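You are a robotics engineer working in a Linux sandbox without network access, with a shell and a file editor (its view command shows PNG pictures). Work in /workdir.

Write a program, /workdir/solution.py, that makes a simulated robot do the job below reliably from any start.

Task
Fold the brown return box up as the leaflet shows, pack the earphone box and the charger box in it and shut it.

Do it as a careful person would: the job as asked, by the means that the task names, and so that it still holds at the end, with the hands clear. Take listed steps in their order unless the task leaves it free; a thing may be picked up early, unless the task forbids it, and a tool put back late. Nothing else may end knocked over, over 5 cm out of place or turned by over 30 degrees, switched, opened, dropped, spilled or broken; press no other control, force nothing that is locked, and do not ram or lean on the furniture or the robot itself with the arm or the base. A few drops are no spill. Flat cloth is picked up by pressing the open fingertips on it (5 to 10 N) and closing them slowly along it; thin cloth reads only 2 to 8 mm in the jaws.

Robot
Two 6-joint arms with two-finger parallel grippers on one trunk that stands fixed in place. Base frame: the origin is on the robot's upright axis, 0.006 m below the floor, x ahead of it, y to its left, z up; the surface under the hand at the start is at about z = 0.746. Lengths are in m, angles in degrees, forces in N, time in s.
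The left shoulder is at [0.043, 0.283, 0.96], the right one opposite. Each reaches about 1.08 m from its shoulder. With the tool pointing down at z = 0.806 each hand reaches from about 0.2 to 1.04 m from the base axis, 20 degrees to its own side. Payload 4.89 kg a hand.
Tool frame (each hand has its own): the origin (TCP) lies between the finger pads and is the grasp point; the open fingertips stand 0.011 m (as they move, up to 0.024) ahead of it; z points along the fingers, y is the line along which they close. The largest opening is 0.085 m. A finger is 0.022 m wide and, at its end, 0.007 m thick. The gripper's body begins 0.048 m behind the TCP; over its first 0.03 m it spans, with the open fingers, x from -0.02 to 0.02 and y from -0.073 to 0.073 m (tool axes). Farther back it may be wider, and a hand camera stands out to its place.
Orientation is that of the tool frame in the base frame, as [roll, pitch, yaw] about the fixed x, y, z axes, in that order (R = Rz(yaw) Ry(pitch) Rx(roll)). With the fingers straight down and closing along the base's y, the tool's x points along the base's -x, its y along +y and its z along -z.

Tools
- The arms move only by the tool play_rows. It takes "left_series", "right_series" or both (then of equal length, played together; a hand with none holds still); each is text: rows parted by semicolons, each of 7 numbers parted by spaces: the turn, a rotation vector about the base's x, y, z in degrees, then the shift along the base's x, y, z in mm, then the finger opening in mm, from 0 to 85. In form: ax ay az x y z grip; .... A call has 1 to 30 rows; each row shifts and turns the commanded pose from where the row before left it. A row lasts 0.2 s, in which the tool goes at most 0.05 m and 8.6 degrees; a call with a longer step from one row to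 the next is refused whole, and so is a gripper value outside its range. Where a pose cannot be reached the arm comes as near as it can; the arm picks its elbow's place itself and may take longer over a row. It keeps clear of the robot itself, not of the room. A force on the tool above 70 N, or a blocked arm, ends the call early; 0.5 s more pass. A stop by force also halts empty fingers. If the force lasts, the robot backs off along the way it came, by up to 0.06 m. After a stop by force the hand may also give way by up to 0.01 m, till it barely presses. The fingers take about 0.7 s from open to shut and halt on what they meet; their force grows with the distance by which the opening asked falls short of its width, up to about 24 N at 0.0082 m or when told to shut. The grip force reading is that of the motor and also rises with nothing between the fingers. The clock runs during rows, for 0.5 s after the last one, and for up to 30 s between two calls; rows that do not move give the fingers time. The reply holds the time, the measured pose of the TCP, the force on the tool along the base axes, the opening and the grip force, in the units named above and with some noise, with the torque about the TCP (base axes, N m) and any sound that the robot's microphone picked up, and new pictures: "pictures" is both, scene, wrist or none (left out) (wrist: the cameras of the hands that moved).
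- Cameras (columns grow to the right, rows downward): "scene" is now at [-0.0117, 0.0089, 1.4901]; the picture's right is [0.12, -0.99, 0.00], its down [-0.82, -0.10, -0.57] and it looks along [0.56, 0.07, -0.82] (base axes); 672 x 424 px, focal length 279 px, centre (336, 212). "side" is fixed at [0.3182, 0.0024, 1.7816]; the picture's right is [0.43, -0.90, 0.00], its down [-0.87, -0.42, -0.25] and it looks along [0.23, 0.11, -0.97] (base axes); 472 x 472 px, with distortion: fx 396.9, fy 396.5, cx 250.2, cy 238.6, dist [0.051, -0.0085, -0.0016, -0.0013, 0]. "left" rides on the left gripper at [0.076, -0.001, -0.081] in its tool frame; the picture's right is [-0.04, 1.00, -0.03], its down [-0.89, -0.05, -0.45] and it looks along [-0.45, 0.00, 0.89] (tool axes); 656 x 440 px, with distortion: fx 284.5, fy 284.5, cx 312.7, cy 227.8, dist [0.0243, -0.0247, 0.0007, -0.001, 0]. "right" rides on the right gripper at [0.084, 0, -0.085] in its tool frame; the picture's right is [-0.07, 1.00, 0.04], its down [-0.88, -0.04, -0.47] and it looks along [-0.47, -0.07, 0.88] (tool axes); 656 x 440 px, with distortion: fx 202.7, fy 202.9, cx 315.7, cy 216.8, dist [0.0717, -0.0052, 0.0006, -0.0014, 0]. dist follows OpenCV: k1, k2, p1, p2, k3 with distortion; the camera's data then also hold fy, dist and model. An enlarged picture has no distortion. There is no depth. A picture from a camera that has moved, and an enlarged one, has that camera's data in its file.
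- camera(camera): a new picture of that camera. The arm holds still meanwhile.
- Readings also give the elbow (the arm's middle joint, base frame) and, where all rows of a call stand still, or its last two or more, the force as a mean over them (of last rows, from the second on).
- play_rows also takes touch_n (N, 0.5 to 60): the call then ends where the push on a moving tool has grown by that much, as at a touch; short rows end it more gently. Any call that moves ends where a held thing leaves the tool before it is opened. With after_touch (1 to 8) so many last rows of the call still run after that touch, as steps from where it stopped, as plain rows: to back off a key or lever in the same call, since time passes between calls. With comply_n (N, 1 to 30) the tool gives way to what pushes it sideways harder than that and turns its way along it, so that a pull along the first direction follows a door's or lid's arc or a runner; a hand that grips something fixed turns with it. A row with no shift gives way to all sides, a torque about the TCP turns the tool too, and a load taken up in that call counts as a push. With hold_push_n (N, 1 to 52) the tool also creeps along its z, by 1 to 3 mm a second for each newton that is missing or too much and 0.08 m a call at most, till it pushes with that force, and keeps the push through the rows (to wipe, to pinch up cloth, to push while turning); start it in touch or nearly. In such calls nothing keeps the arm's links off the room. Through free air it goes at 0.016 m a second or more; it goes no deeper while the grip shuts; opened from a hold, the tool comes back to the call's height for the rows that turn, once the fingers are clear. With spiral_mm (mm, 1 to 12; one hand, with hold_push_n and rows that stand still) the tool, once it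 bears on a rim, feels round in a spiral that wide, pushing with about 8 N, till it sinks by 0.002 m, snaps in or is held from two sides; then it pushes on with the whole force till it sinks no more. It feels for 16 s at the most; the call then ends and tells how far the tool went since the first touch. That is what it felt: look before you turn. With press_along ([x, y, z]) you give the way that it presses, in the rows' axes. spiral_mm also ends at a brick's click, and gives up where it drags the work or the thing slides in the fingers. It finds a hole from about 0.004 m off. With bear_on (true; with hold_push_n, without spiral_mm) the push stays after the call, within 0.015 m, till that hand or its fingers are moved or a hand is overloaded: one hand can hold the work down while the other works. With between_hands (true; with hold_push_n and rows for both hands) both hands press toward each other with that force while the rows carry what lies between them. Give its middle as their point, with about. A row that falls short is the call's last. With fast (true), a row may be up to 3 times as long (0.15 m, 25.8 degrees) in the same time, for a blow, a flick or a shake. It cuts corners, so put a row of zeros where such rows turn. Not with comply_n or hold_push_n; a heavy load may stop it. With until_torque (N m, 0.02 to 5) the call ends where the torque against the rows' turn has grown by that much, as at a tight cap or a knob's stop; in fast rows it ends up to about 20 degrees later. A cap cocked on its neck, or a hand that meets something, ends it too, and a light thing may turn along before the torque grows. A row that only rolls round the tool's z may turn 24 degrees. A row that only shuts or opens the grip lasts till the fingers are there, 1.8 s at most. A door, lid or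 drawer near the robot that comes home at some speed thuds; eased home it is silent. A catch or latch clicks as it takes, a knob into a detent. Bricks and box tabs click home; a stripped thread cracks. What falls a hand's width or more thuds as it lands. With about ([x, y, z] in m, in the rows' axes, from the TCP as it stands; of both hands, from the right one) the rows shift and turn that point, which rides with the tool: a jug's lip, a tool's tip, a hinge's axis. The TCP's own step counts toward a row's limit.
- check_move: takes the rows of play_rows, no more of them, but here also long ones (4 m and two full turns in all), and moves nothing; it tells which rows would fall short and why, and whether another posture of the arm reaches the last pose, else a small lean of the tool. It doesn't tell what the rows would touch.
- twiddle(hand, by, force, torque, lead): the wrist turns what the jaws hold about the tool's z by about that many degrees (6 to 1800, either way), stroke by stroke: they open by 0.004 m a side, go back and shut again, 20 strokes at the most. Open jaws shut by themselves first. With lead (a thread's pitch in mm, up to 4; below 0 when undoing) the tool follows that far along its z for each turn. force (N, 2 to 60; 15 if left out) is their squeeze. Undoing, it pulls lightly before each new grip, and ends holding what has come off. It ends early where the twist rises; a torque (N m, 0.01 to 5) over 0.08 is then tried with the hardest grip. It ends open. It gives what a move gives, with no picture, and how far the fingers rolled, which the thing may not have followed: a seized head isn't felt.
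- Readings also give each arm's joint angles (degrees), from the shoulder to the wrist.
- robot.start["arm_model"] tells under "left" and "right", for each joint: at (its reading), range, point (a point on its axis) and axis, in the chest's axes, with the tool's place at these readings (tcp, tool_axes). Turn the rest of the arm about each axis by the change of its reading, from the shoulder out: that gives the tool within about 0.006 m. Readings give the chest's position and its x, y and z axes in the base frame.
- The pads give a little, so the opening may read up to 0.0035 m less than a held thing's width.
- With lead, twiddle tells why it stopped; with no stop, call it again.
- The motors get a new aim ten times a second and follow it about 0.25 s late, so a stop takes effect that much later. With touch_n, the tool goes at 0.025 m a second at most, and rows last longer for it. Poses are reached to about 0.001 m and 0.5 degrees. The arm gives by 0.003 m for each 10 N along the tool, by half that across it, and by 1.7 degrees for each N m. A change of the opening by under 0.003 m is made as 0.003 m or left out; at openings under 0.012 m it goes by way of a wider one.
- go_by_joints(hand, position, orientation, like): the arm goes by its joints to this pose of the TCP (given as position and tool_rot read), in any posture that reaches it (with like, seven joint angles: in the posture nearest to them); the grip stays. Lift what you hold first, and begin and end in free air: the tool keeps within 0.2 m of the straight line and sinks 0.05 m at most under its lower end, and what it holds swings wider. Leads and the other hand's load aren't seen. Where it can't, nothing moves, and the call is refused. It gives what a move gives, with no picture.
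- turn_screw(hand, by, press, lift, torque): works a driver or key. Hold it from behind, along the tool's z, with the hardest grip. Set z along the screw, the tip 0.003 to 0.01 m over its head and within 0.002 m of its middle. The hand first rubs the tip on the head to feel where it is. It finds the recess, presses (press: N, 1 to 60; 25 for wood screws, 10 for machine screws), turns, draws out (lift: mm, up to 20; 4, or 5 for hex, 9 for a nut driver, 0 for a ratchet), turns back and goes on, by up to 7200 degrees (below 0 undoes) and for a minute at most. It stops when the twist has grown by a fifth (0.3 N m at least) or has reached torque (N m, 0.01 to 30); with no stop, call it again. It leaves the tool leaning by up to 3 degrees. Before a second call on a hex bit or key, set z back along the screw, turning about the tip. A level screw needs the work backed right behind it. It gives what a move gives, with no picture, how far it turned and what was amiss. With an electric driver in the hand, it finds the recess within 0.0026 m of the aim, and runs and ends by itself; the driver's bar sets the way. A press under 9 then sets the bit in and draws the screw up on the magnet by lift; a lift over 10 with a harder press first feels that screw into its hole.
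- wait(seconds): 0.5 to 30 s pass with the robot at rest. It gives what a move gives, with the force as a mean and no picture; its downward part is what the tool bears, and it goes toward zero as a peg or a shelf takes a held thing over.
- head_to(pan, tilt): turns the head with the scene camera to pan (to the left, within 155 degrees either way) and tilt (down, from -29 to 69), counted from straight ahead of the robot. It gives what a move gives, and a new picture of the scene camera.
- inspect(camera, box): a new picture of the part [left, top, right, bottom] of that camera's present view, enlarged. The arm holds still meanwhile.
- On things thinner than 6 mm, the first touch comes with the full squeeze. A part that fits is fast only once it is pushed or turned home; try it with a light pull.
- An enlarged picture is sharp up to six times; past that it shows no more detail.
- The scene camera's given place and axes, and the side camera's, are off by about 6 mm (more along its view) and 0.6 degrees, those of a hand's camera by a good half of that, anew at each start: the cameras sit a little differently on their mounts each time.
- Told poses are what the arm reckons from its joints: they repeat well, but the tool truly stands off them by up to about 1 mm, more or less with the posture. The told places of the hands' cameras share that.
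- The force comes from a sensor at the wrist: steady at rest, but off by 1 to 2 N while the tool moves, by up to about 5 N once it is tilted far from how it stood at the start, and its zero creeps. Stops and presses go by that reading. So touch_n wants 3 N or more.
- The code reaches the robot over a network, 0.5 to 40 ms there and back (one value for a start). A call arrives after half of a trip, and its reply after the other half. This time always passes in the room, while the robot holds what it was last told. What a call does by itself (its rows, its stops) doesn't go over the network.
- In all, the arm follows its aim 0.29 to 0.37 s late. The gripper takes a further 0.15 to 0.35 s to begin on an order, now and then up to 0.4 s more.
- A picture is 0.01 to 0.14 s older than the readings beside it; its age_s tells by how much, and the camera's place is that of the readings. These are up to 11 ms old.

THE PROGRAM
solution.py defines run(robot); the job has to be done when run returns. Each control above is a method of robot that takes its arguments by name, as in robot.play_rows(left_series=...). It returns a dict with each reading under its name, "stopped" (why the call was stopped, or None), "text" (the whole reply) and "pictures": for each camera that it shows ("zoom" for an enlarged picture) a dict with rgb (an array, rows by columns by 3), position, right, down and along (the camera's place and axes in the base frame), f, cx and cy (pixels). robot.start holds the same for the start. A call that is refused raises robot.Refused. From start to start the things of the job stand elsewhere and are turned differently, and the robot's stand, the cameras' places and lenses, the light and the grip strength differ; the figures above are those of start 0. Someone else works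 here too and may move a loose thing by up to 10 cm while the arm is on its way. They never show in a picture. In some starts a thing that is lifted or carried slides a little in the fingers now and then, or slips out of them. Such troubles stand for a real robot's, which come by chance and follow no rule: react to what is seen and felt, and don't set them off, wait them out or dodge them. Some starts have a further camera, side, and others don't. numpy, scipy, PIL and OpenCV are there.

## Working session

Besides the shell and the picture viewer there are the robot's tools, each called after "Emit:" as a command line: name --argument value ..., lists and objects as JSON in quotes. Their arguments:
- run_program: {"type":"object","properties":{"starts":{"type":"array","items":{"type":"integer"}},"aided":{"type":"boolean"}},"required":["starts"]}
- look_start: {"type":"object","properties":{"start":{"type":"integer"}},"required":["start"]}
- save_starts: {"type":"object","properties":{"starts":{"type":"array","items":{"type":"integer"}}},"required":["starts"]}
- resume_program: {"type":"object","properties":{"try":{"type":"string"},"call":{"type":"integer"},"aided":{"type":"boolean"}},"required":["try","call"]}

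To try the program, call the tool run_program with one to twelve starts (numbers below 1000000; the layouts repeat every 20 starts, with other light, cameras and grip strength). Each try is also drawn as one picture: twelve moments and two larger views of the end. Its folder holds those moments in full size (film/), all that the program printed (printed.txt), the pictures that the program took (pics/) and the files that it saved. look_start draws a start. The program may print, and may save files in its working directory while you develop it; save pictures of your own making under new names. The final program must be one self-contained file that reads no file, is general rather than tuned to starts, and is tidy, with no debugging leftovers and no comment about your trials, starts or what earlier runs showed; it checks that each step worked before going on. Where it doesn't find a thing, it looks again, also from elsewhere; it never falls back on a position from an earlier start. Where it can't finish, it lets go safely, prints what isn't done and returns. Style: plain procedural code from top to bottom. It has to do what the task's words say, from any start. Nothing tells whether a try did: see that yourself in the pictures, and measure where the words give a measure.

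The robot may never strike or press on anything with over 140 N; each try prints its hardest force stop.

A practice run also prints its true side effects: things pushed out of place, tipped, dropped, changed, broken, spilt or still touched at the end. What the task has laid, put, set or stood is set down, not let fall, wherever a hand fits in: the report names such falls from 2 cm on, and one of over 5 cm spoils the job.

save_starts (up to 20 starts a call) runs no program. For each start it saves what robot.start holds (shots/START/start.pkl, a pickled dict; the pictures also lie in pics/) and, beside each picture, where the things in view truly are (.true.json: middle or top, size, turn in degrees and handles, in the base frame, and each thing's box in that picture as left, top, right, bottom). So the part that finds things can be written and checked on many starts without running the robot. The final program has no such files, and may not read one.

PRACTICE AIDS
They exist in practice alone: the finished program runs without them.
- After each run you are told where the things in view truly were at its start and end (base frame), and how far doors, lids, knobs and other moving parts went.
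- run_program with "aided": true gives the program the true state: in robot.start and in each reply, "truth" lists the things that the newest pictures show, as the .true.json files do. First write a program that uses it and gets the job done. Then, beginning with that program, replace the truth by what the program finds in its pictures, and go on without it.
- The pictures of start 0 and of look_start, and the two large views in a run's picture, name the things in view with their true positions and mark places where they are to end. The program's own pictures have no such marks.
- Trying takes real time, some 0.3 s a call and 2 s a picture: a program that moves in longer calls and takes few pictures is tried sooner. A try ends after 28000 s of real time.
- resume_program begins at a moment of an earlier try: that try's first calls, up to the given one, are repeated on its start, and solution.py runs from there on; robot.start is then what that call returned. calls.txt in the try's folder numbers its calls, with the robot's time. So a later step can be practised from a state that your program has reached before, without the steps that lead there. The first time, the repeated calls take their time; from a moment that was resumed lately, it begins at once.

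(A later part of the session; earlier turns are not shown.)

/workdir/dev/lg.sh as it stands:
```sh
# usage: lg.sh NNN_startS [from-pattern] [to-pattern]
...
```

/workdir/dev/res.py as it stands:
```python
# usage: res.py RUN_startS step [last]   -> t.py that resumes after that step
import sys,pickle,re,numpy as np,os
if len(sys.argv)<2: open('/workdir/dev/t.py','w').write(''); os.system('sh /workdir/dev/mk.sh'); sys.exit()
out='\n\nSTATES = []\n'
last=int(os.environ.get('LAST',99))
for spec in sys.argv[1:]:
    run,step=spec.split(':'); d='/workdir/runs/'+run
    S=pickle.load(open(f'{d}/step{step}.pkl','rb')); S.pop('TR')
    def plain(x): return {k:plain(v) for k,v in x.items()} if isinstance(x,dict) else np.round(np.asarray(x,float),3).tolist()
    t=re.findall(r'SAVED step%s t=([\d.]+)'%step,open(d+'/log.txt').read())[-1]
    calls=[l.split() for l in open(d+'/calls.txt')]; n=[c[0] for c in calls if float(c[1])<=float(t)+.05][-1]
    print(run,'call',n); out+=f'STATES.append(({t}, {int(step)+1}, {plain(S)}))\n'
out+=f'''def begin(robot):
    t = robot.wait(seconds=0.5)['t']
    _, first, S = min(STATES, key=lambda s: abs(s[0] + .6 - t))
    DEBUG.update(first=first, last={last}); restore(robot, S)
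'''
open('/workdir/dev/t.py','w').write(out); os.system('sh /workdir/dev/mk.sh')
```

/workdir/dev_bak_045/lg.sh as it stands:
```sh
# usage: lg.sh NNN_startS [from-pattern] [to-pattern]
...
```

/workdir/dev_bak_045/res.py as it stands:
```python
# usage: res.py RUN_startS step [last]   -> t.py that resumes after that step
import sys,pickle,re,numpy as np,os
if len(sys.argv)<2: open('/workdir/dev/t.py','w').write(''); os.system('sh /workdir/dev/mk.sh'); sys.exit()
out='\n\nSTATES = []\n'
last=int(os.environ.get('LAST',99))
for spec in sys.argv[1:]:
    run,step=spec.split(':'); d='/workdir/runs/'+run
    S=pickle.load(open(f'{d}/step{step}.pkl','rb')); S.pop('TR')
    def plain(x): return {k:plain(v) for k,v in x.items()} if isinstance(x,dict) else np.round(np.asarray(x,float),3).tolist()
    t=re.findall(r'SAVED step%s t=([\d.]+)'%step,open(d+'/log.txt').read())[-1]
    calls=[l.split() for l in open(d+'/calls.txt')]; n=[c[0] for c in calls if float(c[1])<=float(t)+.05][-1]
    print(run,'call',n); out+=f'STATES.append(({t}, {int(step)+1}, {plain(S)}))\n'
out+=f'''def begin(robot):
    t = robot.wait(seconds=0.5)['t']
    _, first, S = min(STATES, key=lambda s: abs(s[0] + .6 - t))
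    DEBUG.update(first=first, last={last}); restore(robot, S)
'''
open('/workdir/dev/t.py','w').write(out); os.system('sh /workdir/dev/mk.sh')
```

```bash
cd /workdir && cat dev/fold.py dev/begin.py dev/dbg.py
```

```text
# ---------------------------------------------------------------- folding the tray

def press(robot, hand, point, lean, push):
    """Pin the box with shut fingertips; the push stays until that hand is moved again."""
    if not touch_down(robot, hand, pose(point - 3 * UP, OUTWARD[hand], lean), 36) or tip(hand)[2] > point[2] + 13:
        raise Trouble("the box is not under the fingertips")
    back = (aim[hand][0] - (0.07 * push, 0, 0),) + aim[hand][1:]  # a pressing arm bends forward
    play(robot, {hand: [aim[hand]] + [back] * 5}, step=0.7, hold_push_n=push, bear_on=True, press_along=DOWN)


def hold(robot, hand, u, v):
    """Pin the box at a place, with the other hand out of the way, and see where it has come to lie."""
    stand_back(robot, [OTHER[hand]])
    press(robot, hand, (u, v, 0), (0, 26 * SIDE[hand]), 30)
    view = locate(robot)
    if force(hand)[2] < 15 or np.linalg.norm(tip(hand)[:2] - (u, v)) > 10:
        raise Trouble("the box has moved away")
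    return view


def follow(holder):
    """The pinned box goes along with the fingertips that pin it."""
    shift = measured(holder)[0] - now["hands then"][holder]
    now["hands then"][holder] += shift
    box.update(x=box["x"] + shift[0], y=box["y"] + shift[1])


def beside(hand, hinge, out, reach, z, lean=(0, 0)):
    """The shut hand, flat side first, at a reach out from a crease."""
    return pose((*np.add(hinge, np.multiply(out, reach)), z), OUTWARD[hand] if out[0] else 0, lean)


def lift_edge(robot, hand, hinge, out, length, squeeze=13, angle=64):
    """Raise a flat panel: bear on its cut edge toward the crease and lead it up round an arc."""
    place = lambda radius, z: beside(hand, hinge, out, radius + 6, z)
    touch_down(robot, hand, place(length + 7, -4), 30)
    lowest = (-1.7, 0.3, -0.7)[now["slips"] % 3]  # a fingertip that is too low catches on the rim of the mat or table
    floor = max(tip(hand)[2] - 0.9, lowest)
    if floor > 1:
        raise Trouble("something lies in the fingers' way")
    play(robot, {hand: [place(length + 7, floor + 2.6)] * 2 + [place(length + 1, floor + 2.6)] * 2 + [place(length + 1, floor)] * 2})
    radius = length - 3.5
    for _ in range(4):
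        play(robot, {hand: [place(radius, floor)] * 3}, step=3, loaded=True)
        missing = squeeze - force(hand)[:2] @ out
        if missing < 1.5:
            break
        radius -= min(3, missing / 3.2)
    show('squeeze %.1f floor %.1f' % (radius - length, floor), [hand])  #DBG
    play(robot, {hand: [place(radius * cos(a), floor + radius * sin(a)) for a in np.linspace(0, angle, 24)]}, loaded=True)
    show('arc', [hand])  #DBG
    raised = np.linalg.norm(force(hand)) > 4
    play(robot, {hand: [place(radius * cos(angle), length + 12)]}, step=5, loaded=True)
    follow(OTHER[hand])
    now["slips"] = 0 if raised else now["slips"] + 1
    if not raised:
        raise Trouble("the edge has slipped off the fingertip")


def crease(robot, hand, hinge, out, length, angle, lean=20):
    """Get behind a raised panel and bend it far over, since it springs back by about half."""
    place = lambda reach, z: beside(hand, hinge, out, reach, z, np.multiply(out, lean))
    radius = length - 12

    def behind(a):
        off = CARD / 2 + 6 * abs(sin(a + lean))
        return place(radius * cos(a) + off * sin(a), CARD / 2 + radius * sin(a) - off * cos(a))

    low = 2 + 6 * sin(lean)  # so that the edge meets the finger's smooth back
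    play(robot, {hand: over(hand, place(length + 18, low), max(tip(hand)[2], length + 12))}, step=25)
    play(robot, {hand: [place(length - 3, low)] + [behind(a) for a in np.linspace(30, angle, 16)]}, step=8)
    dwell(robot, hand, 9)
    play(robot, {hand: [behind(a) for a in np.linspace(angle, 60, 10)] + [place(length + 10, length + 10)]}, step=10, loaded=True)


def fold_panel(robot, hand, name, hinge, out, length, angle, rest, lean=20):
    """Fold one free panel up while the other hand pins the box, and see that it stays near its rest angle."""
    try:
        if box.get(name, 0) < 20:
            lift_edge(robot, hand, hinge, out, length)
        crease(robot, hand, hinge, out, length, angle, lean)
    finally:
        read_crease(review(robot, [rest, {name: 35}, {name: 0}]), name)
    if box[name] < rest[name] - 22:
        raise Trouble(f"the {name} does not stay up")


def fold_sides(robot):
    W, H = box["W"], box["H"]
    room = lambda hand, u: min(35, gap_to_items(to_base((u, SIDE[hand] * (W / 2 + H + 20), 0)))) - abs(u) / 20
    while any(box.get(hand + " side", 0) < 70 for hand in HANDS):
        make_room(robot)
        spots = [(hand, u) for hand in HANDS if box.get(hand + " side", 0) < 70 for u in range(-45, 46, 15)]
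        hand, u = max(spots, key=lambda spot: room(*spot))
        s = SIDE[hand]
        hold(robot, OTHER[hand], u, -s * (W / 2 - 60))
        rest = {hand + " side": 92, hand + " front ear": -42, hand + " back ear": -42}
        fold_panel(robot, hand, hand + " side", (u, s * W / 2), (0, s), H, 169, rest)


def sweep_ear(robot, hand, end):
    s = SIDE[hand]
    hinge = np.array([end * (box["D"] / 2 - 3.3), s * (box["W"] / 2 + 2)])

    def behind(a, z=27, clear=0):
        off = CARD / 2 + 11 * abs(cos(a)) + 6 * abs(sin(a)) + clear
        spot = hinge + 42 * np.array([end * cos(a), -s * sin(a)]) + off * np.array([end * sin(a), s * cos(a)])
        return pose((*spot, z), OUTWARD[hand], (0, 12 * s))

    play(robot, {hand: over(hand, behind(-70, clear=4), 85)})
    play(robot, {hand: [behind(a) for a in range(-70, 161, 10)] + [behind(160)] * 6}, step=10)
    play(robot, {hand: [behind(145), behind(130), behind(115), behind(115, z=85)]}, step=10)


def set_side(robot, hand, lean):
    """Pinch a standing side, so that it takes the fingers' outward lean."""
    play(robot, {hand: over(hand, at_side(hand, 44, lean), 100) + [at_side(hand, 0, lean)] * 7 + [at_side(hand, 36, lean)] * 5})


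def fold_ears(robot):
    for hand, s in SIDE.items():
        ears = {f"{hand} back ear": 1, f"{hand} front ear": -1}
        if all(box[name] > 65 for name in ears):
            continue
        hold(robot, OTHER[hand], 0, -s * (box["W"] / 2 - 60))
        before = to_base((0, 0, 0))
        set_side(robot, hand, 4)  # the ears of a side that leans inward scrape on the flat walls
        for end in ears.values():
            sweep_ear(robot, hand, end)
        review(robot, [dict.fromkeys(ears, 85), dict.fromkeys(ears, -42)])
        if np.linalg.norm(to_box(before)) > 8:
            box.update({name: min(box[name], 60) for name in ears})
            raise Trouble("the box has slid while its ears were folded")
        set_side(robot, hand, 0)
        review(robot, [{hand + " side": 90}])
        view = from_above(robot, OTHER[hand], to_base((0, -s * 150, 0)), box["yaw"] + OUTWARD[OTHER[hand]])
        if min([read_crease(view, name, (-40, 0, 40)) for name in ears]) <= 65:
            raise Trouble(f"an ear of the {hand} side still stands out")


def at_front(hand, depth, z, lean, grip=0):
    """The hand with its inner fingertip at a depth behind the front crease, leaning toward the robot."""
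    middle = (depth - grip / 2 * cos(lean) - box["D"] / 2, 30 * SIDE[hand], z - grip / 2 * sin(lean))
    return pose(middle, OUTWARD[hand], (-lean, 0), grip)


def bend_front(robot, hand):
    """Stand the front wall up by its raised inner wall; then, from farther out, bend the inner wall over."""
    H = box["H"]

    def swing(first, last, count=14):
        return [at_front(hand, -(H + r) * cos(a) - 7, (H + r) * sin(a), 30) for r, a in np.linspace(first, last, count)]

    play(robot, {hand: over(hand, at_front(hand, -2 * H - 22, 3, 15), max(tip(hand)[2], H + 25))}, step=25)
    truth(robot, 'lifted')  #DBG
    play(robot, {hand: [at_front(hand, -2 * H - 8, 3, 18), at_front(hand, -H - 28, 6, 30)]}, step=6)
    show('under', [hand]); truth(robot)  #DBG
    play(robot, {hand: swing((18, 8), (13, 95))}, step=12, loaded=True)
    show('pass 1', [hand]); truth(robot)  #DBG
    play(robot, {hand: swing((13, 95), (13, 35), 7) + swing((31, 35), (31, 92))}, step=12)
    show('pass 2', [hand]); truth(robot)  #DBG
    for _ in range(3):  # the inner wall may catch on the ears until its creases have softened
        for point in (7, H + 29, 30), (16, H + 19, 22), (20, H + 9, 18), (23, H + 1, 14), (25, H - 7, 10), (26, H - 16, 5):
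            play(robot, {hand: [at_front(hand, *point)] * 3}, step=5, swing=4, loaded=True)
            show('bent', [hand]); truth(robot)  #DBG
            resistance = np.linalg.norm(force(hand))
            if resistance > 13:
                break
        else:
            break
    away = [(26, H + 8, 12), (25, H + 20, 20), (0, H + 40, 30), (-60, H + 45, 40)]
    play(robot, {hand: [at_front(hand, *point) for point in away]}, step=12, loaded=True)
    truth(robot, 'released')  #DBG
    if resistance < 2.5:
        raise Trouble("the inner wall has slipped off the fingertip")


def roll_front(robot, hand):
    """With one open finger stand the front wall up, and with the other roll the inner wall down inside it."""
    H = box["H"]

    def straddle(depth, z):
        return at_front(hand, depth + 85 * cos(46), z + 85 * sin(46), 46, 85)

    def jaws(a):
        radius = np.interp(a, (140, 155), (H - 15, H - 6))
        depth = 4.5 + radius * sin(a) - CARD / 2 * cos(a)
        z = H + 4.5 + radius * cos(a) + CARD / 2 * sin(a)
        lean = np.interp(a, (50, 65, 90, 130, 160), (48, 43, 30, 15, 0))
        return at_front(hand, depth, max(z, 14), lean, (depth + 1.5) / cos(lean))

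    play(robot, {hand: over(hand, straddle(-100, 80), 110) + [straddle(-100, 80)] * 3}, step=25)
    upright = [straddle((9 - H) * cos(a) - 1, (H - 9) * sin(a)) for a in range(40, 91, 5)]
    play(robot, {hand: [straddle(-45, 22)] + upright}, step=10)
    show('upright'); truth(robot)  #DBG
    play(robot, {hand: [between(aim[hand], jaws(50), k) for k in (0.2, 0.4, 0.6, 0.8, 1, 1, 1)]}, loaded=True)
    stages = (50, 80, 100, 120, 140, 155, 175)
    for first, last in zip(stages, stages[1:]):
        play(robot, {hand: [jaws(a) for a in range(first + 5, last + 1, 5)] + [jaws(last)] * 3}, step=6, loaded=True)
    show('rolled'); truth(robot)  #DBG


def lock_front(robot, hand):
    """Guide the inner wall between the jaws while the other hand presses its tabs into their slots."""
    D, H = box["D"], box["H"]
    other = OTHER[hand]
    s = SIDE[other]
    top = lambda z: pose((8.5 - D / 2, s * (box["W"] / 2 - 40), z), OUTWARD[other], (0, 26 * s))
    gap = lambda grip: at_front(hand, 3.2 + grip / 2, 14, 0, grip)
    play(robot, {hand: [gap(0)] * 4}, loaded=True)
    if now[hand + "_grip_width"] < 0.016:
        play(robot, {other: over(other, top(H + 20), H + 40)})
        play(robot, {other: [top(H)]}, step=2, touch_n=4)
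        for push in (28, 34, 40):
            if now["clicks"] < 2:
                play(robot, {other: [aim[other]] * 5}, hold_push_n=push, press_along=DOWN, bear_on=True)
            for grip in (14, 10.7, 0, 14):
                if now["clicks"] < 2:
                    play(robot, {hand: [gap(grip)] * 4}, loaded=True)
                    print('  lock', push, grip, end='')  #DBG
    if now["clicks"]:
        play(robot, {hand: [gap(22)] * 2}, loaded=True)
        play(robot, {other: [aim[other]] * 6}, hold_push_n=38, press_along=DOWN, loaded=True)
        play(robot, {hand: [gap(30)] * 3 + [shifted(gap(30), UP * (H + 20))], other: [top(H + 40)]})
    else:
        play(robot, {other: [top(H + 50)]})
        play(robot, {hand: [gap(85)] * 4 + [at_front(hand, 40, H + 35, 30, 85), at_front(hand, -40, H + 80, 46, 85)]}, step=10)


def review_front(robot):
    shapes = ((90, 90, 90), (48, 40, 35), (46, 4, 66), (32, 4, 50), (18, 2, 65), (8, 0, 48), (0, 0, 28), (0, 0, 0))
    review(robot, [dict(zip(("front wall", "wall top", "inner wall"), angles)) for angles in shapes])


def fold_front(robot):
    D, H = box["D"], box["H"]
    make_room(robot)
    hold(robot, "right", D / 2 - 22, 18)
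    try:
        if box.get("inner wall", 0) < 15:
            lift_edge(robot, "left", (-D / 2 - H - 6.5, 0), (-1, 0), span("inner wall"), 14, 66)
        bend_front(robot, "left")
    finally:
        review_front(robot)
    if box["front wall"] < 30:
        raise Trouble("the front wall does not stay up")


def fold_inner_wall(robot):
    if box["front wall"] < 30:
        fold_front(robot)
    now["clicks"] = 0
    make_room(robot)
    hold(robot, "right", box["D"] / 2 - 22, 18)
    try:
        roll_front(robot, "left")
        lock_front(robot, "left")
    finally:
        review_front(robot)
    if not now["clicks"] or box["front wall"] < 75:
        raise Trouble("the inner wall's tabs do not hold")


# ---------------------------------------------------------------- the job

def begin(robot):
    for state in (now, aim, box, items):
        state.clear()
    now.update(clicks=0, slips=0)
    note(robot.start)
    for hand in HANDS:
        aim[hand] = measured(hand) + (min(85, now[hand + "_grip_width"] * 1000),)
    for camera in ("scene",) + HANDS:
        pixels = now[camera]["rgb"].reshape(-1, 3)
        white[camera] = np.median(pixels[pixels.min(1) >= np.percentile(pixels.min(1), 70)], axis=0)
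        mount[camera] = np.zeros(6)
    ahead = dict(x=560, y=0, z=746, yaw=0)
    box.update(ahead, W=175, D=147, H=54)
    box.update({"base": 0, "back wall": 0, "lid": 0, "ear over H": 7, "inner wall over H": -2.6, "wing over H": -9, "flap over H": -9.4})
    items["earphone box"] = dict(ahead, width=55, length=63, height=18, inside=False, placed=False)
    items["charger box"] = dict(ahead, width=46, length=78, height=18, inside=False, placed=False)


STEPS = [("find the return box", survey),
         ("fold the sides up", fold_sides),
         ("fold the ears in", fold_ears),
         ("fold the front wall up", fold_front),
         ("fold the inner wall down and lock it", fold_inner_wall),
         ("fold the back wall", fold_back),
         ("fold the lid's wings and flap", fold_lid),
         ("pack the earphone box and the charger box", pack_both),
         ("shut the lid", shut_lid)]


def attempt(robot, step, tries=6):
    """Try a step until it has worked; returns the last trouble if it never does."""
    for _ in range(tries):
        try:
            step(robot)
            return None
        except (Trouble, robot.Refused) as error:
            trouble = str(error)
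            print('TROUBLE', trouble); truth(robot)  #DBG
            with suppress(Trouble, robot.Refused):
                stand_back(robot)
    return trouble


def run(robot):
    begin(robot)
    for i, (_, step) in enumerate(STEPS):
        if i < DEBUG.get('first', 0) or i > DEBUG.get('last', 99): continue  #DBG
        trouble = attempt(robot, step)
        truth(robot, 'END', True); save('step%d' % i)  #DBG
        if trouble:
            print(f"Stopped, because {trouble}. Not done: " + "; ".join(name for name, _ in STEPS[i:]) + ".")
            return


# ---- debugging only
import builtins, pickle
np.set_printoptions(suppress=True, precision=1, linewidth=200)
DEBUG = {}; TR = {}
def print(*a, end='\n'):
    with open('log.txt', 'a') as f: builtins.print(*a, file=f, end=end)
def r1(d): return ' '.join('%s=%.1f' % (k, v) for k, v in d.items() if np.isscalar(v))
def show(tag, hs=HANDS):
    print(tag, 't=%.0f' % now['t'], *[f"| {h[0]} {tip(h)} err {to_box(measured(h)[0]) - to_box(aim[h][0])} F {force(h)} w {now[h+'_grip_width']*1000:.1f}" for h in hs])
def describe(T):
    off = '%s %.0f %d ' % (to_box(np.array(T['']['centre']) * 1000 - (0, 0, 1.3)), (T['']['yaw'] + 90 - box['yaw'] + 180) % 360 - 180, T['']['tilt']) if '' in T else ''
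    return off + ' '.join(sorted('%s=%.0f' % (''.join(w[0] for w in k.split()), t['now']) for k, t in T.items() if 'now' in t and abs(t['now'] - DEBUG.get('a' + k, 0)) > 1.5 and not DEBUG.update({'a' + k: t['now']})))
def truth(robot, tag='', full=False):
    if not DEBUG.get('aided'): return
    if full:
        for k in [k for k in DEBUG if k.startswith('a') and k != 'aided']: del DEBUG[k]
    note(robot.camera(camera='side' if 'side' in now else 'scene')); print('  T', tag, describe(DEBUG['T']))
def check_box(view):
    T = DEBUG.get('T', {})
    print('=> T', describe(T), '| est', ' '.join('%s=%.0f' % (''.join(w[0] for w in k.split()), v) for k, v in box.items() if k.endswith(('side', 'wing', 'wall', 'lid', 'flap')) and v))
def check_item(name):
    t, s = DEBUG.get('T', {}).get(name), items[name]
    print('=> err', np.round([s['x'] - t['centre'][0] * 1000, s['y'] - t['centre'][1] * 1000, (s['yaw'] - t['yaw'] + 90) % 180 - 90, s['width'] - t['size'][0] * 1000, s['length'] - t['size'][1] * 1000], 1) if t else r1(s))
_note = note
def note(r):
    if 'truth' in r:
        DEBUG['aided'] = True
        if r.get('pictures'): DEBUG['T'] = {t['name'].replace('brown return box', '').strip(): t for t in r['truth']}; TR.update(DEBUG['T'])
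    if r.get('stopped') and 'as was asked' not in r['stopped']: print('   STOPPED t=%.0f' % r['t'], r['stopped'][:200])
    for l in r.get('text', '').split('\n'):
        if 'out of reach' in l or 'heard' in l: print('   TEXT t=%.0f' % r['t'], l[:200])
    return _note(r)
def save(tag):
    pickle.dump(dict(box=box, items=items, white=white, mount=mount, grips={h: aim[h][2] for h in HANDS}, TR=TR), open(tag + '.pkl', 'wb')); print('SAVED', tag, 't=%.1f' % now['t'])
def restore(robot, S):
    now.update(clicks=0, slips=0)
    note(robot.start if 'left_position' in robot.start else robot.wait(seconds=0.5)); look(robot, 'scene'); look(robot, 'side')
    box.update(S['box']); items.update(S['items'])
    for k in S['white']: white[k] = np.array(S['white'][k]); mount[k] = np.array(S['mount'][k])
    for h in HANDS: aim[h] = measured(h) + (S['grips'][h],)
```

```bash
cd /workdir && cat dev/lid.py dev/pack.py; W=170 sh dev/lg.sh 046_start3 | head -80
```

```text
# ---------------------------------------------------------------- folding the back wall and the lid

def hold_lid(robot, hand):
    """Pin the lid flat, which tips the tray up by as much as the back crease is bent."""
    box.update({"base": box["base"] + box["back wall"], "back wall": 0})
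    hold(robot, hand, box["D"] / 2 + box["H"] + 75, 25 * SIDE[hand])


def on_tray(reach, height, tilt):
    """A point of the tray, at a reach from the back crease, when the tray is tipped about that crease."""
    return np.array([box["D"] / 2 - reach * cos(tilt) + height * sin(tilt), 0, CARD / 2 + reach * sin(tilt) + height * cos(tilt)])


def fold_back(robot):
    """Fold the back crease square by tipping the tray up on it, and set the tray down again."""
    D, H = box["D"], box["H"]

    def front(tilt, gap):
        lean = np.interp(tilt, (30, 90), (25, 5))
        return pose(on_tray(D + CARD / 2 + gap, 14, tilt) - (6 * cos(lean), 0, 6 * sin(lean)), OUTWARD["right"], (-lean, 0))

    def top(tilt):
        return pose(on_tray(D - 3.2, H + CARD / 2, tilt) + (6 * min(1, tilt / 30), -30, 3), OUTWARD["right"], (0, -15))

    make_room(robot)
    hold_lid(robot, "left")
    play(robot, {"right": over("right", front(0, 12)) + [front(0, 4)]})
    play(robot, {"right": [front(0, -3)] * 3}, step=2)
    play(robot, {"right": [front(tilt, -3) for tilt in range(0, 91, 3)] + [front(90, -3)] * 3}, step=12, loaded=True)
    show('tipped'); truth(robot)  #DBG
    play(robot, {"right": [front(tilt, -3) for tilt in range(90, 44, -3)] + [front(45, 25)]}, step=12, loaded=True)
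    stand_back(robot, ["right"])
    if read_crease(locate(robot, [{"base": 40}, {"base": 0}]), "base") < 20:
        raise Trouble("the back crease has not folded")
    play(robot, {"right": over("right", top(62), 190)})
    play(robot, {"right": [top(tilt) for tilt in (*range(60, -1, -4), 0, 0, 0, 0, 3, 6, 9, 12, 16, 20)]}, step=12)
    truth(robot, 'lowered')  #DBG
    play(robot, {"left": [at_height(aim["left"], 45)]}, step=5)
    review(robot, [{"back wall": 5}, {"back wall": 25}])


def fold_lid(robot):
    W, D, H = box["W"], box["D"], box["H"]
    make_room(robot)
    for hand, s in SIDE.items():
        if box.get(hand + " wing", 0) < 80:
            hold_lid(robot, OTHER[hand])
            hinge = (D / 2 + H + 0.6 * (D - 10), s * (W / 2 - 4.4))
            fold_panel(robot, hand, hand + " wing", hinge, (0, s), span("wing"), 180, {hand + " wing": 102})
    hand = "left" if to_base((1.5 * D + H, 0, 0))[1] > 0 else "right"
    hold_lid(robot, OTHER[hand])
    fold_panel(robot, hand, "flap", (1.5 * D + H - 10, 40 * SIDE[hand]), (1, 0), span("flap"), 108, {"flap": 62}, 0)


# ---------------------------------------------------------------- shutting the lid

def on_cover(hand, angles, along, v, lean, gap=0):
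    """The shut hand on the outside of the last of back wall, lid and flap whose angles are given."""
    angles = np.cumsum(angles)
    lengths = np.append([box["H"], box["D"] - 10][:len(angles) - 1], along)
    point = (box["D"] / 2 + lengths @ cos(angles), v * SIDE[hand], CARD / 2 + lengths @ sin(angles))
    normal = (sin(angles[-1]), 0, -cos(angles[-1]))
    return touching(point, normal, OUTWARD[hand], (lean[0], lean[1] * SIDE[hand]), CARD / 2 + gap)


def about_back_crease(start, angle):
    hinge = to_base((box["D"] / 2, 0, CARD / 2))
    swing = turn(turn(UP, box["yaw"])[:, 1], -angle)
    return hinge + swing @ (start[0] - hinge), swing @ start[1], start[2]


def peg(back, lid, gap=0):
    """The right hand reaching in from its side behind the lid, near the lid's far edge."""
    lean = np.interp(back + lid, (75, 125), (50, 22))
    knuckle = (27 * cos(lean) + 6) * max(0, cos(back + lid))
    return on_cover("right", (back, lid), box["D"] - 28 - 17 * sin(min(90, back + lid)), box["W"] / 2 - 25, (0, lean), gap + knuckle)


def lift_lid(robot):
    """Lift the lying lid by its left wing and get the right hand under it."""
    W, D, H = box["W"], box["D"], box["H"]

    def wing(grip):
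        rotation = pose((0, 0, 0), 0, (0, -6))[1] @ turn((0, 1, 0), 18)
        return to_base((D / 2 + H + 0.6 * (D - 10), W / 2 - 6.5, 24)) - rotation[:, 2] * tip_ahead(grip), rotation, grip

    back = box["back wall"]
    play(robot, {"left": over("left", about_back_crease(wing(36), back), 150) + [about_back_crease(wing(0), back)] * 6})
    play(robot, {"left": [about_back_crease(wing(0), a) for a in np.linspace(back, 36, 10)]}, step=12)
    show('lifted', ['left']); truth(robot)  #DBG
    if now["left_grip_width"] < 0.001:
        raise Trouble("the lid's wing is not between the fingers")
    play(robot, {"right": over("right", shifted(peg(24, 0), (0, -60, 0)), 170) + [peg(24, 0), peg(34, 0)]})
    free = about_back_crease(wing(30), 36)
    play(robot, {"left": [free] * 5 + [(free[0] - 45 * free[1][:, 2],) + free[1:]]})
    locate(robot, [{"back wall": 33}])


def pin_front(robot):
    press(robot, "left", (7 - box["D"] / 2, 30, box["H"]), (-45, 0), 20)
    truth(robot, 'pinned')  #DBG


def raise_lid(robot):
    """Sweep the straight lid up over the box with the right hand."""
    if box["back wall"] < 36:
        lift_lid(robot)
    else:
        behind = [shifted(peg(box["back wall"] + a, box["lid"]), -7 * UP) for a in (-9, 0, 4)]
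        play(robot, {"right": over("right", behind[0], 240) + behind})
        box["back wall"] += 9
    pin_front(robot)
    first, upright, last = (box["back wall"], box["lid"]), (90, box["lid"]), (92, lid_angle(34))
    play(robot, {"right": [peg(*angles) for angles in (*np.linspace(first, upright, 12), *np.linspace(upright, last, 12))]}, step=15)
    show('lid'); truth(robot)  #DBG


def raise_bent_lid(robot):
    """A lid that is already bent would drive its wings onto the ears: stand the back wall up, then stroke along the lid."""
    v = box["W"] / 2 - 25
    rear = lambda gap: on_cover("right", (90,), box["H"] - 24, v, (0.6 * gap, 22), gap)
    pin_front(robot)
    play(robot, {"right": over("right", rear(60), 240)})
    play(robot, {"right": [rear(gap) for gap in (45, 30, 15, 0, -1, -1)]}, step=5)
    show('rear'); truth(robot)  #DBG
    play(robot, {"right": [shifted(rear(-1), 22 * UP), on_cover("right", (90, lid_angle(14)), 8, v, (0, 22))]}, step=3, loaded=True)
    show('corner'); truth(robot)  #DBG
    play(robot, {"right": [peg(92, lid_angle(25))]}, step=6, loaded=True)
    show('lid'); truth(robot)  #DBG


def lid_angle(height):
    """The lid's angle at which the flap's edge hangs at a height over the front wall."""
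    return np.degrees(np.arccos((span("flap") + CARD / 2 + height) / (box["D"] - 10)))


def tuck_flap(robot):
    """Bend the flap in behind the front wall with the left hand and press the lid home with the right."""
    H = box["H"]
    flap = lambda height, bend, lean, gap=0: on_cover("left", (90, lid_angle(height), bend), span("flap") - 16, 20, (-lean, 8), gap)
    rear = lambda z, gap: on_cover("right", (90,), z, -20, (0, 26), gap)
    top = lambda height, gap=0: peg(92, lid_angle(height), gap)
    on_wall = lambda depth, height: pose((depth - box["D"] / 2, 20, H + height), OUTWARD["left"], (-40, 5))
    rest = min(box["flap"], 58)
    sync("left")
    play(robot, {"left": [shifted(aim["left"], (-8, 0, 12)), shifted(aim["left"], (-55, 0, 18)), shifted(flap(14, rest, 15), (-45, 0, 20))]})
    play(robot, {"right": [top(25), top(14), top(14)]}, step=8)
    truth(robot, 'ready')  #DBG
    play(robot, {"left": [flap(14, rest, 15, 25)] + [flap(14, bend, 15) for bend in np.linspace(rest, 64, 4)]}, step=8)
    truth(robot, 'took')  #DBG
    play(robot, {"right": [top(14, 25), rear(H + 50, 25), rear(H - 22, 25)]})
    play(robot, {"right": [rear(H - 22, 0)]}, step=5)
    truth(robot, 'stop')  #DBG
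    play(robot, {"left": [flap(13, 80, 25), flap(12, 95, 32), flap(10, 112, 35)]}, step=3, swing=3, loaded=True)
    show('flap'); truth(robot)  #DBG
    play(robot, {"left": [flap(2, 112, 35), flap(-5, 112, 35), on_wall(8, 8)]}, step=3, loaded=True)
    play(robot, {"left": [aim["left"]] * 5}, loaded=True, hold_push_n=14, bear_on=True, press_along=DOWN)
    show('in'); truth(robot)  #DBG
    play(robot, {"right": [rear(H - 22, 10), rear(H + 40, 10), top(-10, 30)]})
    play(robot, {"right": [top(-18)]}, step=5)
    show('over'); truth(robot)  #DBG
    play(robot, {"left": [on_wall(5, 11), on_wall(-8, 14), on_wall(-50, 45)]}, step=8)
    truth(robot, 'on lid')  #DBG
    play(robot, {"right": [peg(92, 83), peg(90, 87)] + [peg(90, 90, -1)] * 6}, step=3, loaded=True)
    show('down', ['right']); truth(robot)  #DBG
    play(robot, {"right": [peg(90, 90, 60)]}, step=8)


def review_lid(robot):
    """See how back wall, lid and flap stand, which takes a look from the side as well."""
    cover = lambda *angles: dict(zip(("back wall", "lid", "flap"), angles))
    shapes = [cover(88, 91, 88), cover(86, 79, 95), cover(85, 60, 50), cover(68, 50, 50), cover(50, 50, 30), cover(50, 35, 58),
              cover(46, 15, 58), cover(42, 1, 58), cover(25, 1, 58), cover(10, 1, 58)]
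    front = review(robot, shapes)
    side = from_above(robot, "left", to_base((40, 230, 0)), box["yaw"] + OUTWARD["left"])
    if box["back wall"] > 80:
        read_shape(side, shapes[:3])
    if box["lid"] < 70:
        read_crease(side, "flap", range(10, 71, 10))
    support, state = refine([front, side], box, carton, brownness, {"x": 5, "y": 5, "yaw": 2, "back wall": 8, "lid": 8, "flap": 8})
    box.update(state)
    print('  side %.2f' % support, end=' '); check_box(side)  #DBG
    stand_back(robot)


def shut_lid(robot):
    make_room(robot)
    try:
        if box["lid"] < 20:
            raise_lid(robot)
        else:
            raise_bent_lid(robot)
        tuck_flap(robot)
    finally:
        review_lid(robot)
    if box["back wall"] + box["lid"] < 173:
        raise Trouble("the lid does not stay shut")


# ---------------------------------------------------------------- packing

def is_packed(item):
    """Whether a small box lies inside, clear of where the lid's wings and flap come down."""
    u, v, _ = to_box(label(item)[0]).T
    return abs(v).max() < box["W"] / 2 - 10.5 and u.min() > 19 - box["D"] / 2 and u.max() < box["D"] / 2 - 14


def set_down(robot, hand, goal):
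    """Lower what is held until it stands, and let go of it if it came as low as it should; returns whether it did."""
    play(robot, {hand: [shifted(goal, -4 * UP)]}, step=3, touch_n=3, carrying=True)
    show('down', [hand])  #DBG
    if (measured(hand)[0] - goal[0])[2] > 12:
        return False
    loose = shifted(aim[hand], UP)[:2] + (goal[2] + 9,)
    play(robot, {hand: [loose] * 5 + [at_height(loose, box["H"] + 30)]}, step=15)
    return True


def pick(robot, hand, name, across, yaw):
    """Grip a small box lightly across its width or its length, with the hand turned roughly to a yaw."""
    def take(z, grip):
        u, v, floor = to_box(to_base((0, 0, 0), items[name]))
        heading = items[name]["yaw"] + 90 * (across == "width") - box["yaw"]
        return pose((u, v, floor + z), (heading - yaw + 90) % 180 - 90 + yaw, grip=min(grip, 85))

    play(robot, {hand: over(hand, take(box["H"] + 50, 85), box["H"] + 50)})
    size = find_item(robot, name)[across]
    if touch_down(robot, hand, take(6, size + (8 if items[name]["inside"] else 22)), box["H"] + 10):
        raise Trouble(f"the fingers do not get round the {name}")
    play(robot, {hand: [take(6, size + 4)] * 3})
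    for grip in (size - 2, size - 5.1):
        play(robot, {hand: [take(6, grip)] * 4})
        show('grip %.1f: %.1f N' % (grip, now[hand + '_grip_force']), [hand])  #DBG
        if now[hand + "_grip_force"] > 3:
            return take(6, grip)
    play(robot, {hand: [take(6, size + 8)] * 4})
    raise Trouble(f"the {name} is not between the fingers")


def pack(robot, name):
    """The earphone box goes in on the left, held by its ends; the charger box on the right, held by its sides."""
    W, H = box["W"], box["H"]
    spare = W - sum(item["width"] for item in items.values())
    margin = np.clip((spare - 27) / 2, 14.5, 22)
    half = items[name]["width"] / 2
    hand = "left" if to_box(to_base((0, 0, 0), items[name]))[1] > 0 else "right"
    if name == "earphone box":
        across, yaw, v = "length", OUTWARD[hand], W / 2 - margin - half
    else:
        across, yaw, v = "width", 0, spare - margin - min(20, margin + 1) + half - W / 2
    start = pick(robot, hand, name, across, 0.6 * yaw)
    goal = pose((4, v, CARD + 6), yaw, grip=start[2])
    away = np.linalg.norm((goal[0] - start[0])[:2])
    near = between(start, goal, max(0, 1 - (W / 2 + 90) / away) * (abs(tip(hand)[0]) < box["D"] / 2 + H))
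    path = [at_height(start, 22), at_height(near, 22), at_height(near, H + 24), at_height(goal, H + 24)]
    try:
        slipped = play(robot, {hand: path}, step=20, carrying=True)
    except Trouble:
        set_down(robot, hand, at_height(aim[hand], 6))
        raise
    if slipped:
        raise Trouble(f"the {name} has slipped out of the fingers")
    if not set_down(robot, hand, goal):
        play(robot, {hand: path[::-1]}, step=20, carrying=True)
        set_down(robot, hand, start)
        raise Trouble(f"the {name} does not go down into the box")
    x, y, z = to_base((4, v, CARD))
    items[name].update(x=x, y=y, z=z, placed=True)


def pack_both(robot):
    """Go on until both small boxes have been set down inside and are seen to lie well there."""
    for _ in range(4):
        review(robot)
        for name in items:
            item = find_item(robot, name)
            inside = all(abs(to_box(to_base((0, 0, 0), item))[:2]) < (box["D"] / 2, box["W"] / 2))
            item.update(inside=inside, z=box["z"] + CARD * inside, placed=item["placed"] and is_packed(item))
        waiting = [name for name, item in items.items() if not item["placed"]]
        if not waiting:
            return
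        make_room(robot)
        pack(robot, max(waiting, key=lambda name: items[name]["inside"]))
    raise Trouble("the small boxes do not lie well inside")
 loc 25 0.66/0.72 0.67/0.73 0.67/0.69 0.76/0.70 0.89/1.00 0.81/0.65 0.63/0.33 0.59/0.38 0.61/0.31 0.68/0.26 mv [13.1 -3.4] -5.6 => T [0.8 -0.1 -0.4] 0 0 lf=27 llw=94 rbe=
 shape {'flap': np.float64(26.43381078244001)} [0 -15 -4 -18 -223 -523 -795 -1044]
 side 0.99 => T [0.8 -0 -0.4] 0 0 bw=51 fw=90 iw=91 l=53 lbe=87 ls=89 wt=88 | est bw=51 ls=89 rs=89 fw=88 iw=90 lw=94 rw=95 f=28 l=53
 loc 25 0.91/1.00 mv [-0.1 0.2] 0.0 => T [0.9 -0.2 -0.4] 0 0 | est bw=49 ls=89 rs=89 fw=88 iw=90 lw=94 rw=94 f=27 l=55
room: cost 8 at 477 -32 -5 -> 0 at 470 -10 0
 T pinned [0.9 -0.2 0.6] 0 0 
rear t=1058 | l [-70.8 30.1 60] err [0.4 -0.4 -1.7] F [2.5 0.4 19.4] | r [92.2 -69.3 34.3] err [0.5 -1.1 1] F [2.3 -0.4 1.8]
 T [0 -1.3 -0.4] 0 0 bw=90 rbe=90
corner t=1062 | l [-74.3 29.9 59.9] err [-3 -0.6 -1.7] F [-7.9 1.5 19.9] | r [77.7 -70.5 68.8] err [3.1 -2.3 1.2] F [9.3 -4.3 -0.3]
 T [-1.9 -2.4 4.6] -1 3 l=49 lf=40
lid t=1066 | l [-73.9 30.2 60.9] err [-2.8 -0.1 -0.9] F [-7 0.7 20.7] | r [-16 -68.3 120.1] err [1.5 -0.2 2.8] F [6.3 -0.6 2.5]
 T [-14.8 -14.6 -0.4] -13 0 l=51 lf=50
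 T ready [-15.7 -15.7 -0.4] -13 0 bw=84 l=66 lbe=89 lf=38
 T took [-8.6 -17.1 -0.4] -15 0 l=72 lf=42
 T stop [-15.5 -18.7 -0.4] -14 0 
flap t=1080 | l [-65.3 19.8 85.6] err [-0.8 -0.1 0.7] F [-1.2 -1.7 2.9] | r [92.6 20.1 35.3] err [0.1 0.1 -0] F [0.5 0.9 0.5]
 T [-13.5 -18.5 -0.4] -13 0 bw=87 l=83 lf=38
in t=1084 | l [-70.1 20.1 64.2] err [-0.1 0.2 0.1] F [2.8 -0.8 10.9] | r [92.5 20.2 35.4] err [0 0.2 0.1] F [-0.1 0.8 0.2]
 T [-13.5 -18.5 -0.4] -13 0 l=91 lf=6
over t=1088 | l [-70.2 20.1 64.1] err [-0.1 0.2 -0] F [0.6 -0.7 14.1] | r [-32 -68.6 83.2] err [0.1 -0.5 -0.4] F [-0.3 0.8 0.6]
 T [-13.5 -18.5 -0.4] -13 0 
 T on lid [-26 -13.6 -0.4] -10 0 l=79 lf=28
down t=1094 | r [-32.7 -68.4 64.8] err [0.5 -0.4 3] F [-2.6 0.3 10.1]
 T [-26 -13.6 -0.4] -10 0 l=91 lf=7
 loc 25 0.66/0.69 0.67/0.72 0.65/0.65 0.79/0.66 0.83/1.00 0.73/0.64 0.56/0.63 0.56/0.62 0.62/0.63 mv [-26.4 -13.5] -9.5 => T [0.4 -0.1 -0.4] -0 0 l=55 lf=29 rbe=88 | est 
 shape {'flap': 20} [-164 -40 0 -158 -502 -864 -1158 -1340]
 side 0.84 => T [0.4 -0 -0.4] -0 0 bw=51 lbe=87 | est bw=50 ls=89 rs=89 fw=89 iw=90 lw=94 rw=94 f=27 l=56
TROUBLE the lid does not stay shut
 T [0.4 -0 -0.4] -0 0 
 loc 25 0.90/1.00 mv [-0.2 -0] 0.0 => T [0.6 0 -0.4] -0 0 | est bw=50 ls=89 rs=89 fw=88 iw=90 lw=94 rw=94 f=27 l=57
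room: cost 29 at 449 -43 -15 -> 1 at 470 -20 0
slid t=1124 | l [-5.3 93.1 25.4] err [-0.3 -0.5 0.4] F [-0.6 -1 0.2] w 2.7
 loc 25 0.84/0.81 mv [0 0.4] -0.2 => T [1 -0.4 -0.4] 0 0 llw=90 | est bw=43 ls=90 rs=89 fw=88 iw=90 lw=91 rw=95 f=27 l=54
room: cost 1 at 470 -20 0 -> 0 at 470 -10 0
 T pinned [1 -0.4 -0.4] 0 0 bw=41
rear t=1149 | l [-72 29.9 59.8] err [0.5 -0.6 -1.9] F [1.3 -0.3 20.2] | r [92.4 -68.6 34.3] err [0.8 -0.5 0.9] F [2.3 0 1.7]
 T [-0 -1.4 -0.4] 0 0 bw=90 l=54 rbe=90
corner t=1153 | l [-75.6 30.1 59.6] err [-3 -0.4 -2] F [-9.7 1.4 20.2] | r [77.6 -69.9 68.6] err [3 -1.7 1] F [8.2 -4.1 -0.7]
 T [-2 -2.4 4.6] -1 4 l=50 lf=44
lid t=1157 | l [-74.5 29.3 60.9] err [-2.1 -1.1 -1] F [-5.8 -0.9 21.5] | r [-16 -68.4 120.2] err [1.6 -0.2 3] F [3.6 1.8 3.2]
 T [-12 -10.4 -0.4] -9 0 bw=83 l=62 lf=33
 T ready [-12 -10.4 -0.4] -9 0 l=68 lbe=89 lf=30
 T took [-10 -10.4 -0.4] -9 0 bw=86 l=74 lf=35
 T stop [-10 -10.4 -0.4] -9 0 
flap t=1171 | l [-65.6 20.6 85.3] err [-1 0.5 0.5] F [-0.8 -1.4 1.8] | r [93.3 19.7 34.9] err [0.9 -0.3 -0.4] F [0.6 1.1 0.1]
 T [-8 -10.4 -0.4] -9 0 l=83
in t=1175 | l [-70.8 20.4 64.5] err [-0.9 0.3 0.4] F [0 -1.1 12.3] | r [93.2 19.7 35] err [0.8 -0.3 -0.3] F [0.4 1 -0.1]
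 T [-7 -10.4 -0.4] -10 0 bw=88 l=90 lf=15
over t=1180 | l [-70.9 20.5 63.9] err [-1 0.4 -0.2] F [-0.2 -1.3 13.1] | r [-32.1 -68.9 83.2] err [-0.1 -0.8 -0.4] F [-0 0.8 0.9]
 T [-7 -10.4 -0.4] -10 0 lf=10
 T on lid [-7 -10.4 -0.4] -9 0 l=82 lf=28
down t=1186 | r [-33.3 -68.7 64.8] err [-0.3 -0.7 3] F [-2.9 1 11.1]
 T [-7 -10.4 -0.4] -9 0 l=91 lf=3
 loc 25 0.67/0.72 0.67/0.74 0.67/0.68 0.77/0.68 0.87/0.99 0.78/0.41 0.60/0.40 0.58/0.35 0.59/0.47 0.66/0.36 mv [-7.8 -10.3] -9.2 => T [1 -1 -0.4] -1 0 l=55 lf=24 rbe=88 |
 shape {'flap': 20} [-17 -25 0 -80 -355 -691 -984 -1200]
 side 0.99 => T [0.9 -0.9 -0.4] -1 0 bw=50 lbe=87 | est bw=50 ls=90 rs=89 fw=89 iw=90 lw=90 rw=94 f=24 l=55
TROUBLE the lid does not stay shut
 T [0.9 -0.9 -0.4] -1 0 
 loc 25 0.91/1.00 mv [-0.3 0.1] 0.1 => T [1.2 -1 -0.4] -1 0 | est bw=48 ls=90 rs=89 fw=89 iw=90 lw=90 rw=93 f=24 l=57
room: cost 10 at 462 -30 -9 -> 0 at 470 -10 0
 T pinned [1.2 -1 -0.4] -1 0 
rear t=1228 | l [-71.6 29.9 60] err [0.5 0.1 -1.8] F [1.2 0.3 19.3] | r [92 -68.6 34.1] err [0.4 -0.6 0.7] F [3.4 -1.3 1.6]
 T [0.2 -1.2 -0.4] -1 0 bw=90 rbe=90
corner t=1232 | l [-75.1 29.8 59.9] err [-2.9 -0.1 -1.8] F [-10.3 1.4 19.5] | r [77.2 -71.2 67.7] err [2.7 -3 0.1] F [9.9 -5 -0.5]
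 T [-2.6 -2.7 4.6] -2 3 l=50 lf=42
lid t=1236 | l [-73.7 29.9 60.7] err [-1.7 0.1 -1.2] F [-6.5 0.8 20.7] | r [-15.9 -69.6 119.4] err [1.7 -1.5 2.2] F [4.4 0 2.3]
 T [-12.5 -10.4 -0.4] -10 0 bw=83 l=62 lf=33
 T ready [-12.5 -10.4 -0.4] -10 0 l=67 lbe=89 lf=29
 T took [-11.5 -10.2 -0.4] -10 0 bw=86 l=74 lf=34
 T stop [-11.5 -10.2 -0.4] -10 0 
flap t=1251 | l [-65.7 19.3 85.1] err [-1.2 -0.8 0.3] F [-0.9 -1.2 2.1] | r [92.8 19.7 34.9] err [0.3 -0.2 -0.4] F [-0.2 1.1 0.1]
 T [-8.3 -10.7 -0.4] -11 0 l=83
in t=1255 | l [-70.9 19.2 64.3] err [-0.8 -0.9 0.2] F [-0.2 -1.2 11.9] | r [92.7 19.8 35] err [0.2 -0.1 -0.3] F [-0.2 1 0.3]
 T [-8.3 -10.7 -0.4] -11 0 bw=88 l=90 lf=10
over t=1259 | l [-70.9 19.2 63.9] err [-0.9 -0.9 -0.2] F [-0.7 -1.3 13.7] | r [-32.5 -67.5 83.7] err [-0.4 0.7 0.2] F [-0.4 1.1 0.9]
 T [-8.3 -10.7 -0.4] -11 0 lf=7
 T on lid [-14.9 -7.8 -0.4] -8 0 l=80 lf=27
down t=1265 | r [-33.7 -67.4 64.5] err [-0.5 0.8 2.8] F [-2.7 0.2 9.5]
 T [-14.9 -7.8 -0.4] -8 0 l=91 lf=4
 loc 25 0.65/0.72 0.65/0.72 0.64/0.67 0.77/0.67 0.86/0.99 0.77/0.71 0.58/0.69 0.56/0.66 0.57/0.68 0.65/0.68 mv [-16 -7.5] -7.8 => T [1.1 -0.1 -0.4] 0 0 l=55 lf=23 rbe=88 
```

```bash
cd /workdir && python3 dev/res.py && cat dev/sum.sh dev/lg.sh dev/sub.py
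```

```text
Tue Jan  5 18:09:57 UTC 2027
# usage: sum.sh NNN  -> compact summary of each try
cd /workdir; for d in runs/$1_*; do echo "== $d: $(grep -c SAVED $d/log.txt) steps, $(grep -c '^slid' $d/log.txt) slides, $(grep -o 'lock [0-9]' $d/log.txt | wc -l) lock tries, $(grep SAVED $d/log.txt | tail -1)"; grep -n -E "TROUBLE|Stopped|passed its|out of reach|blocked|thud|  side" $d/log.txt | sed -E 's/.*(TROUBLE|STOPPED|TEXT)/\1/; s/=> T.*\| est//' | cut -c1-150 | head -${2:-12}; done
# usage: lg.sh NNN_startS [from-pattern] [to-pattern]
cd /workdir; sed -n "/${2:-.}/,/${3:-ZZZZ}/p" runs/$1/log.txt | sed -E 's/ w 0.0//g; s/\[ +/[/g; s/ +\]/]/g; s/  +/ /g; s/locate/loc/; s/support/s/; s/moved/mv/; s/ box / /g; s/\. / /g; s/\.\]/]/g' | cut -c1-${W:-170}
def sub(f,*pairs):
    f='/workdir/dev/'+f; s=open(f).read()
    for a,b in pairs:
        assert a in s,(f,a); s=s.replace(a,b)
    open(f,'w').write(s)
```

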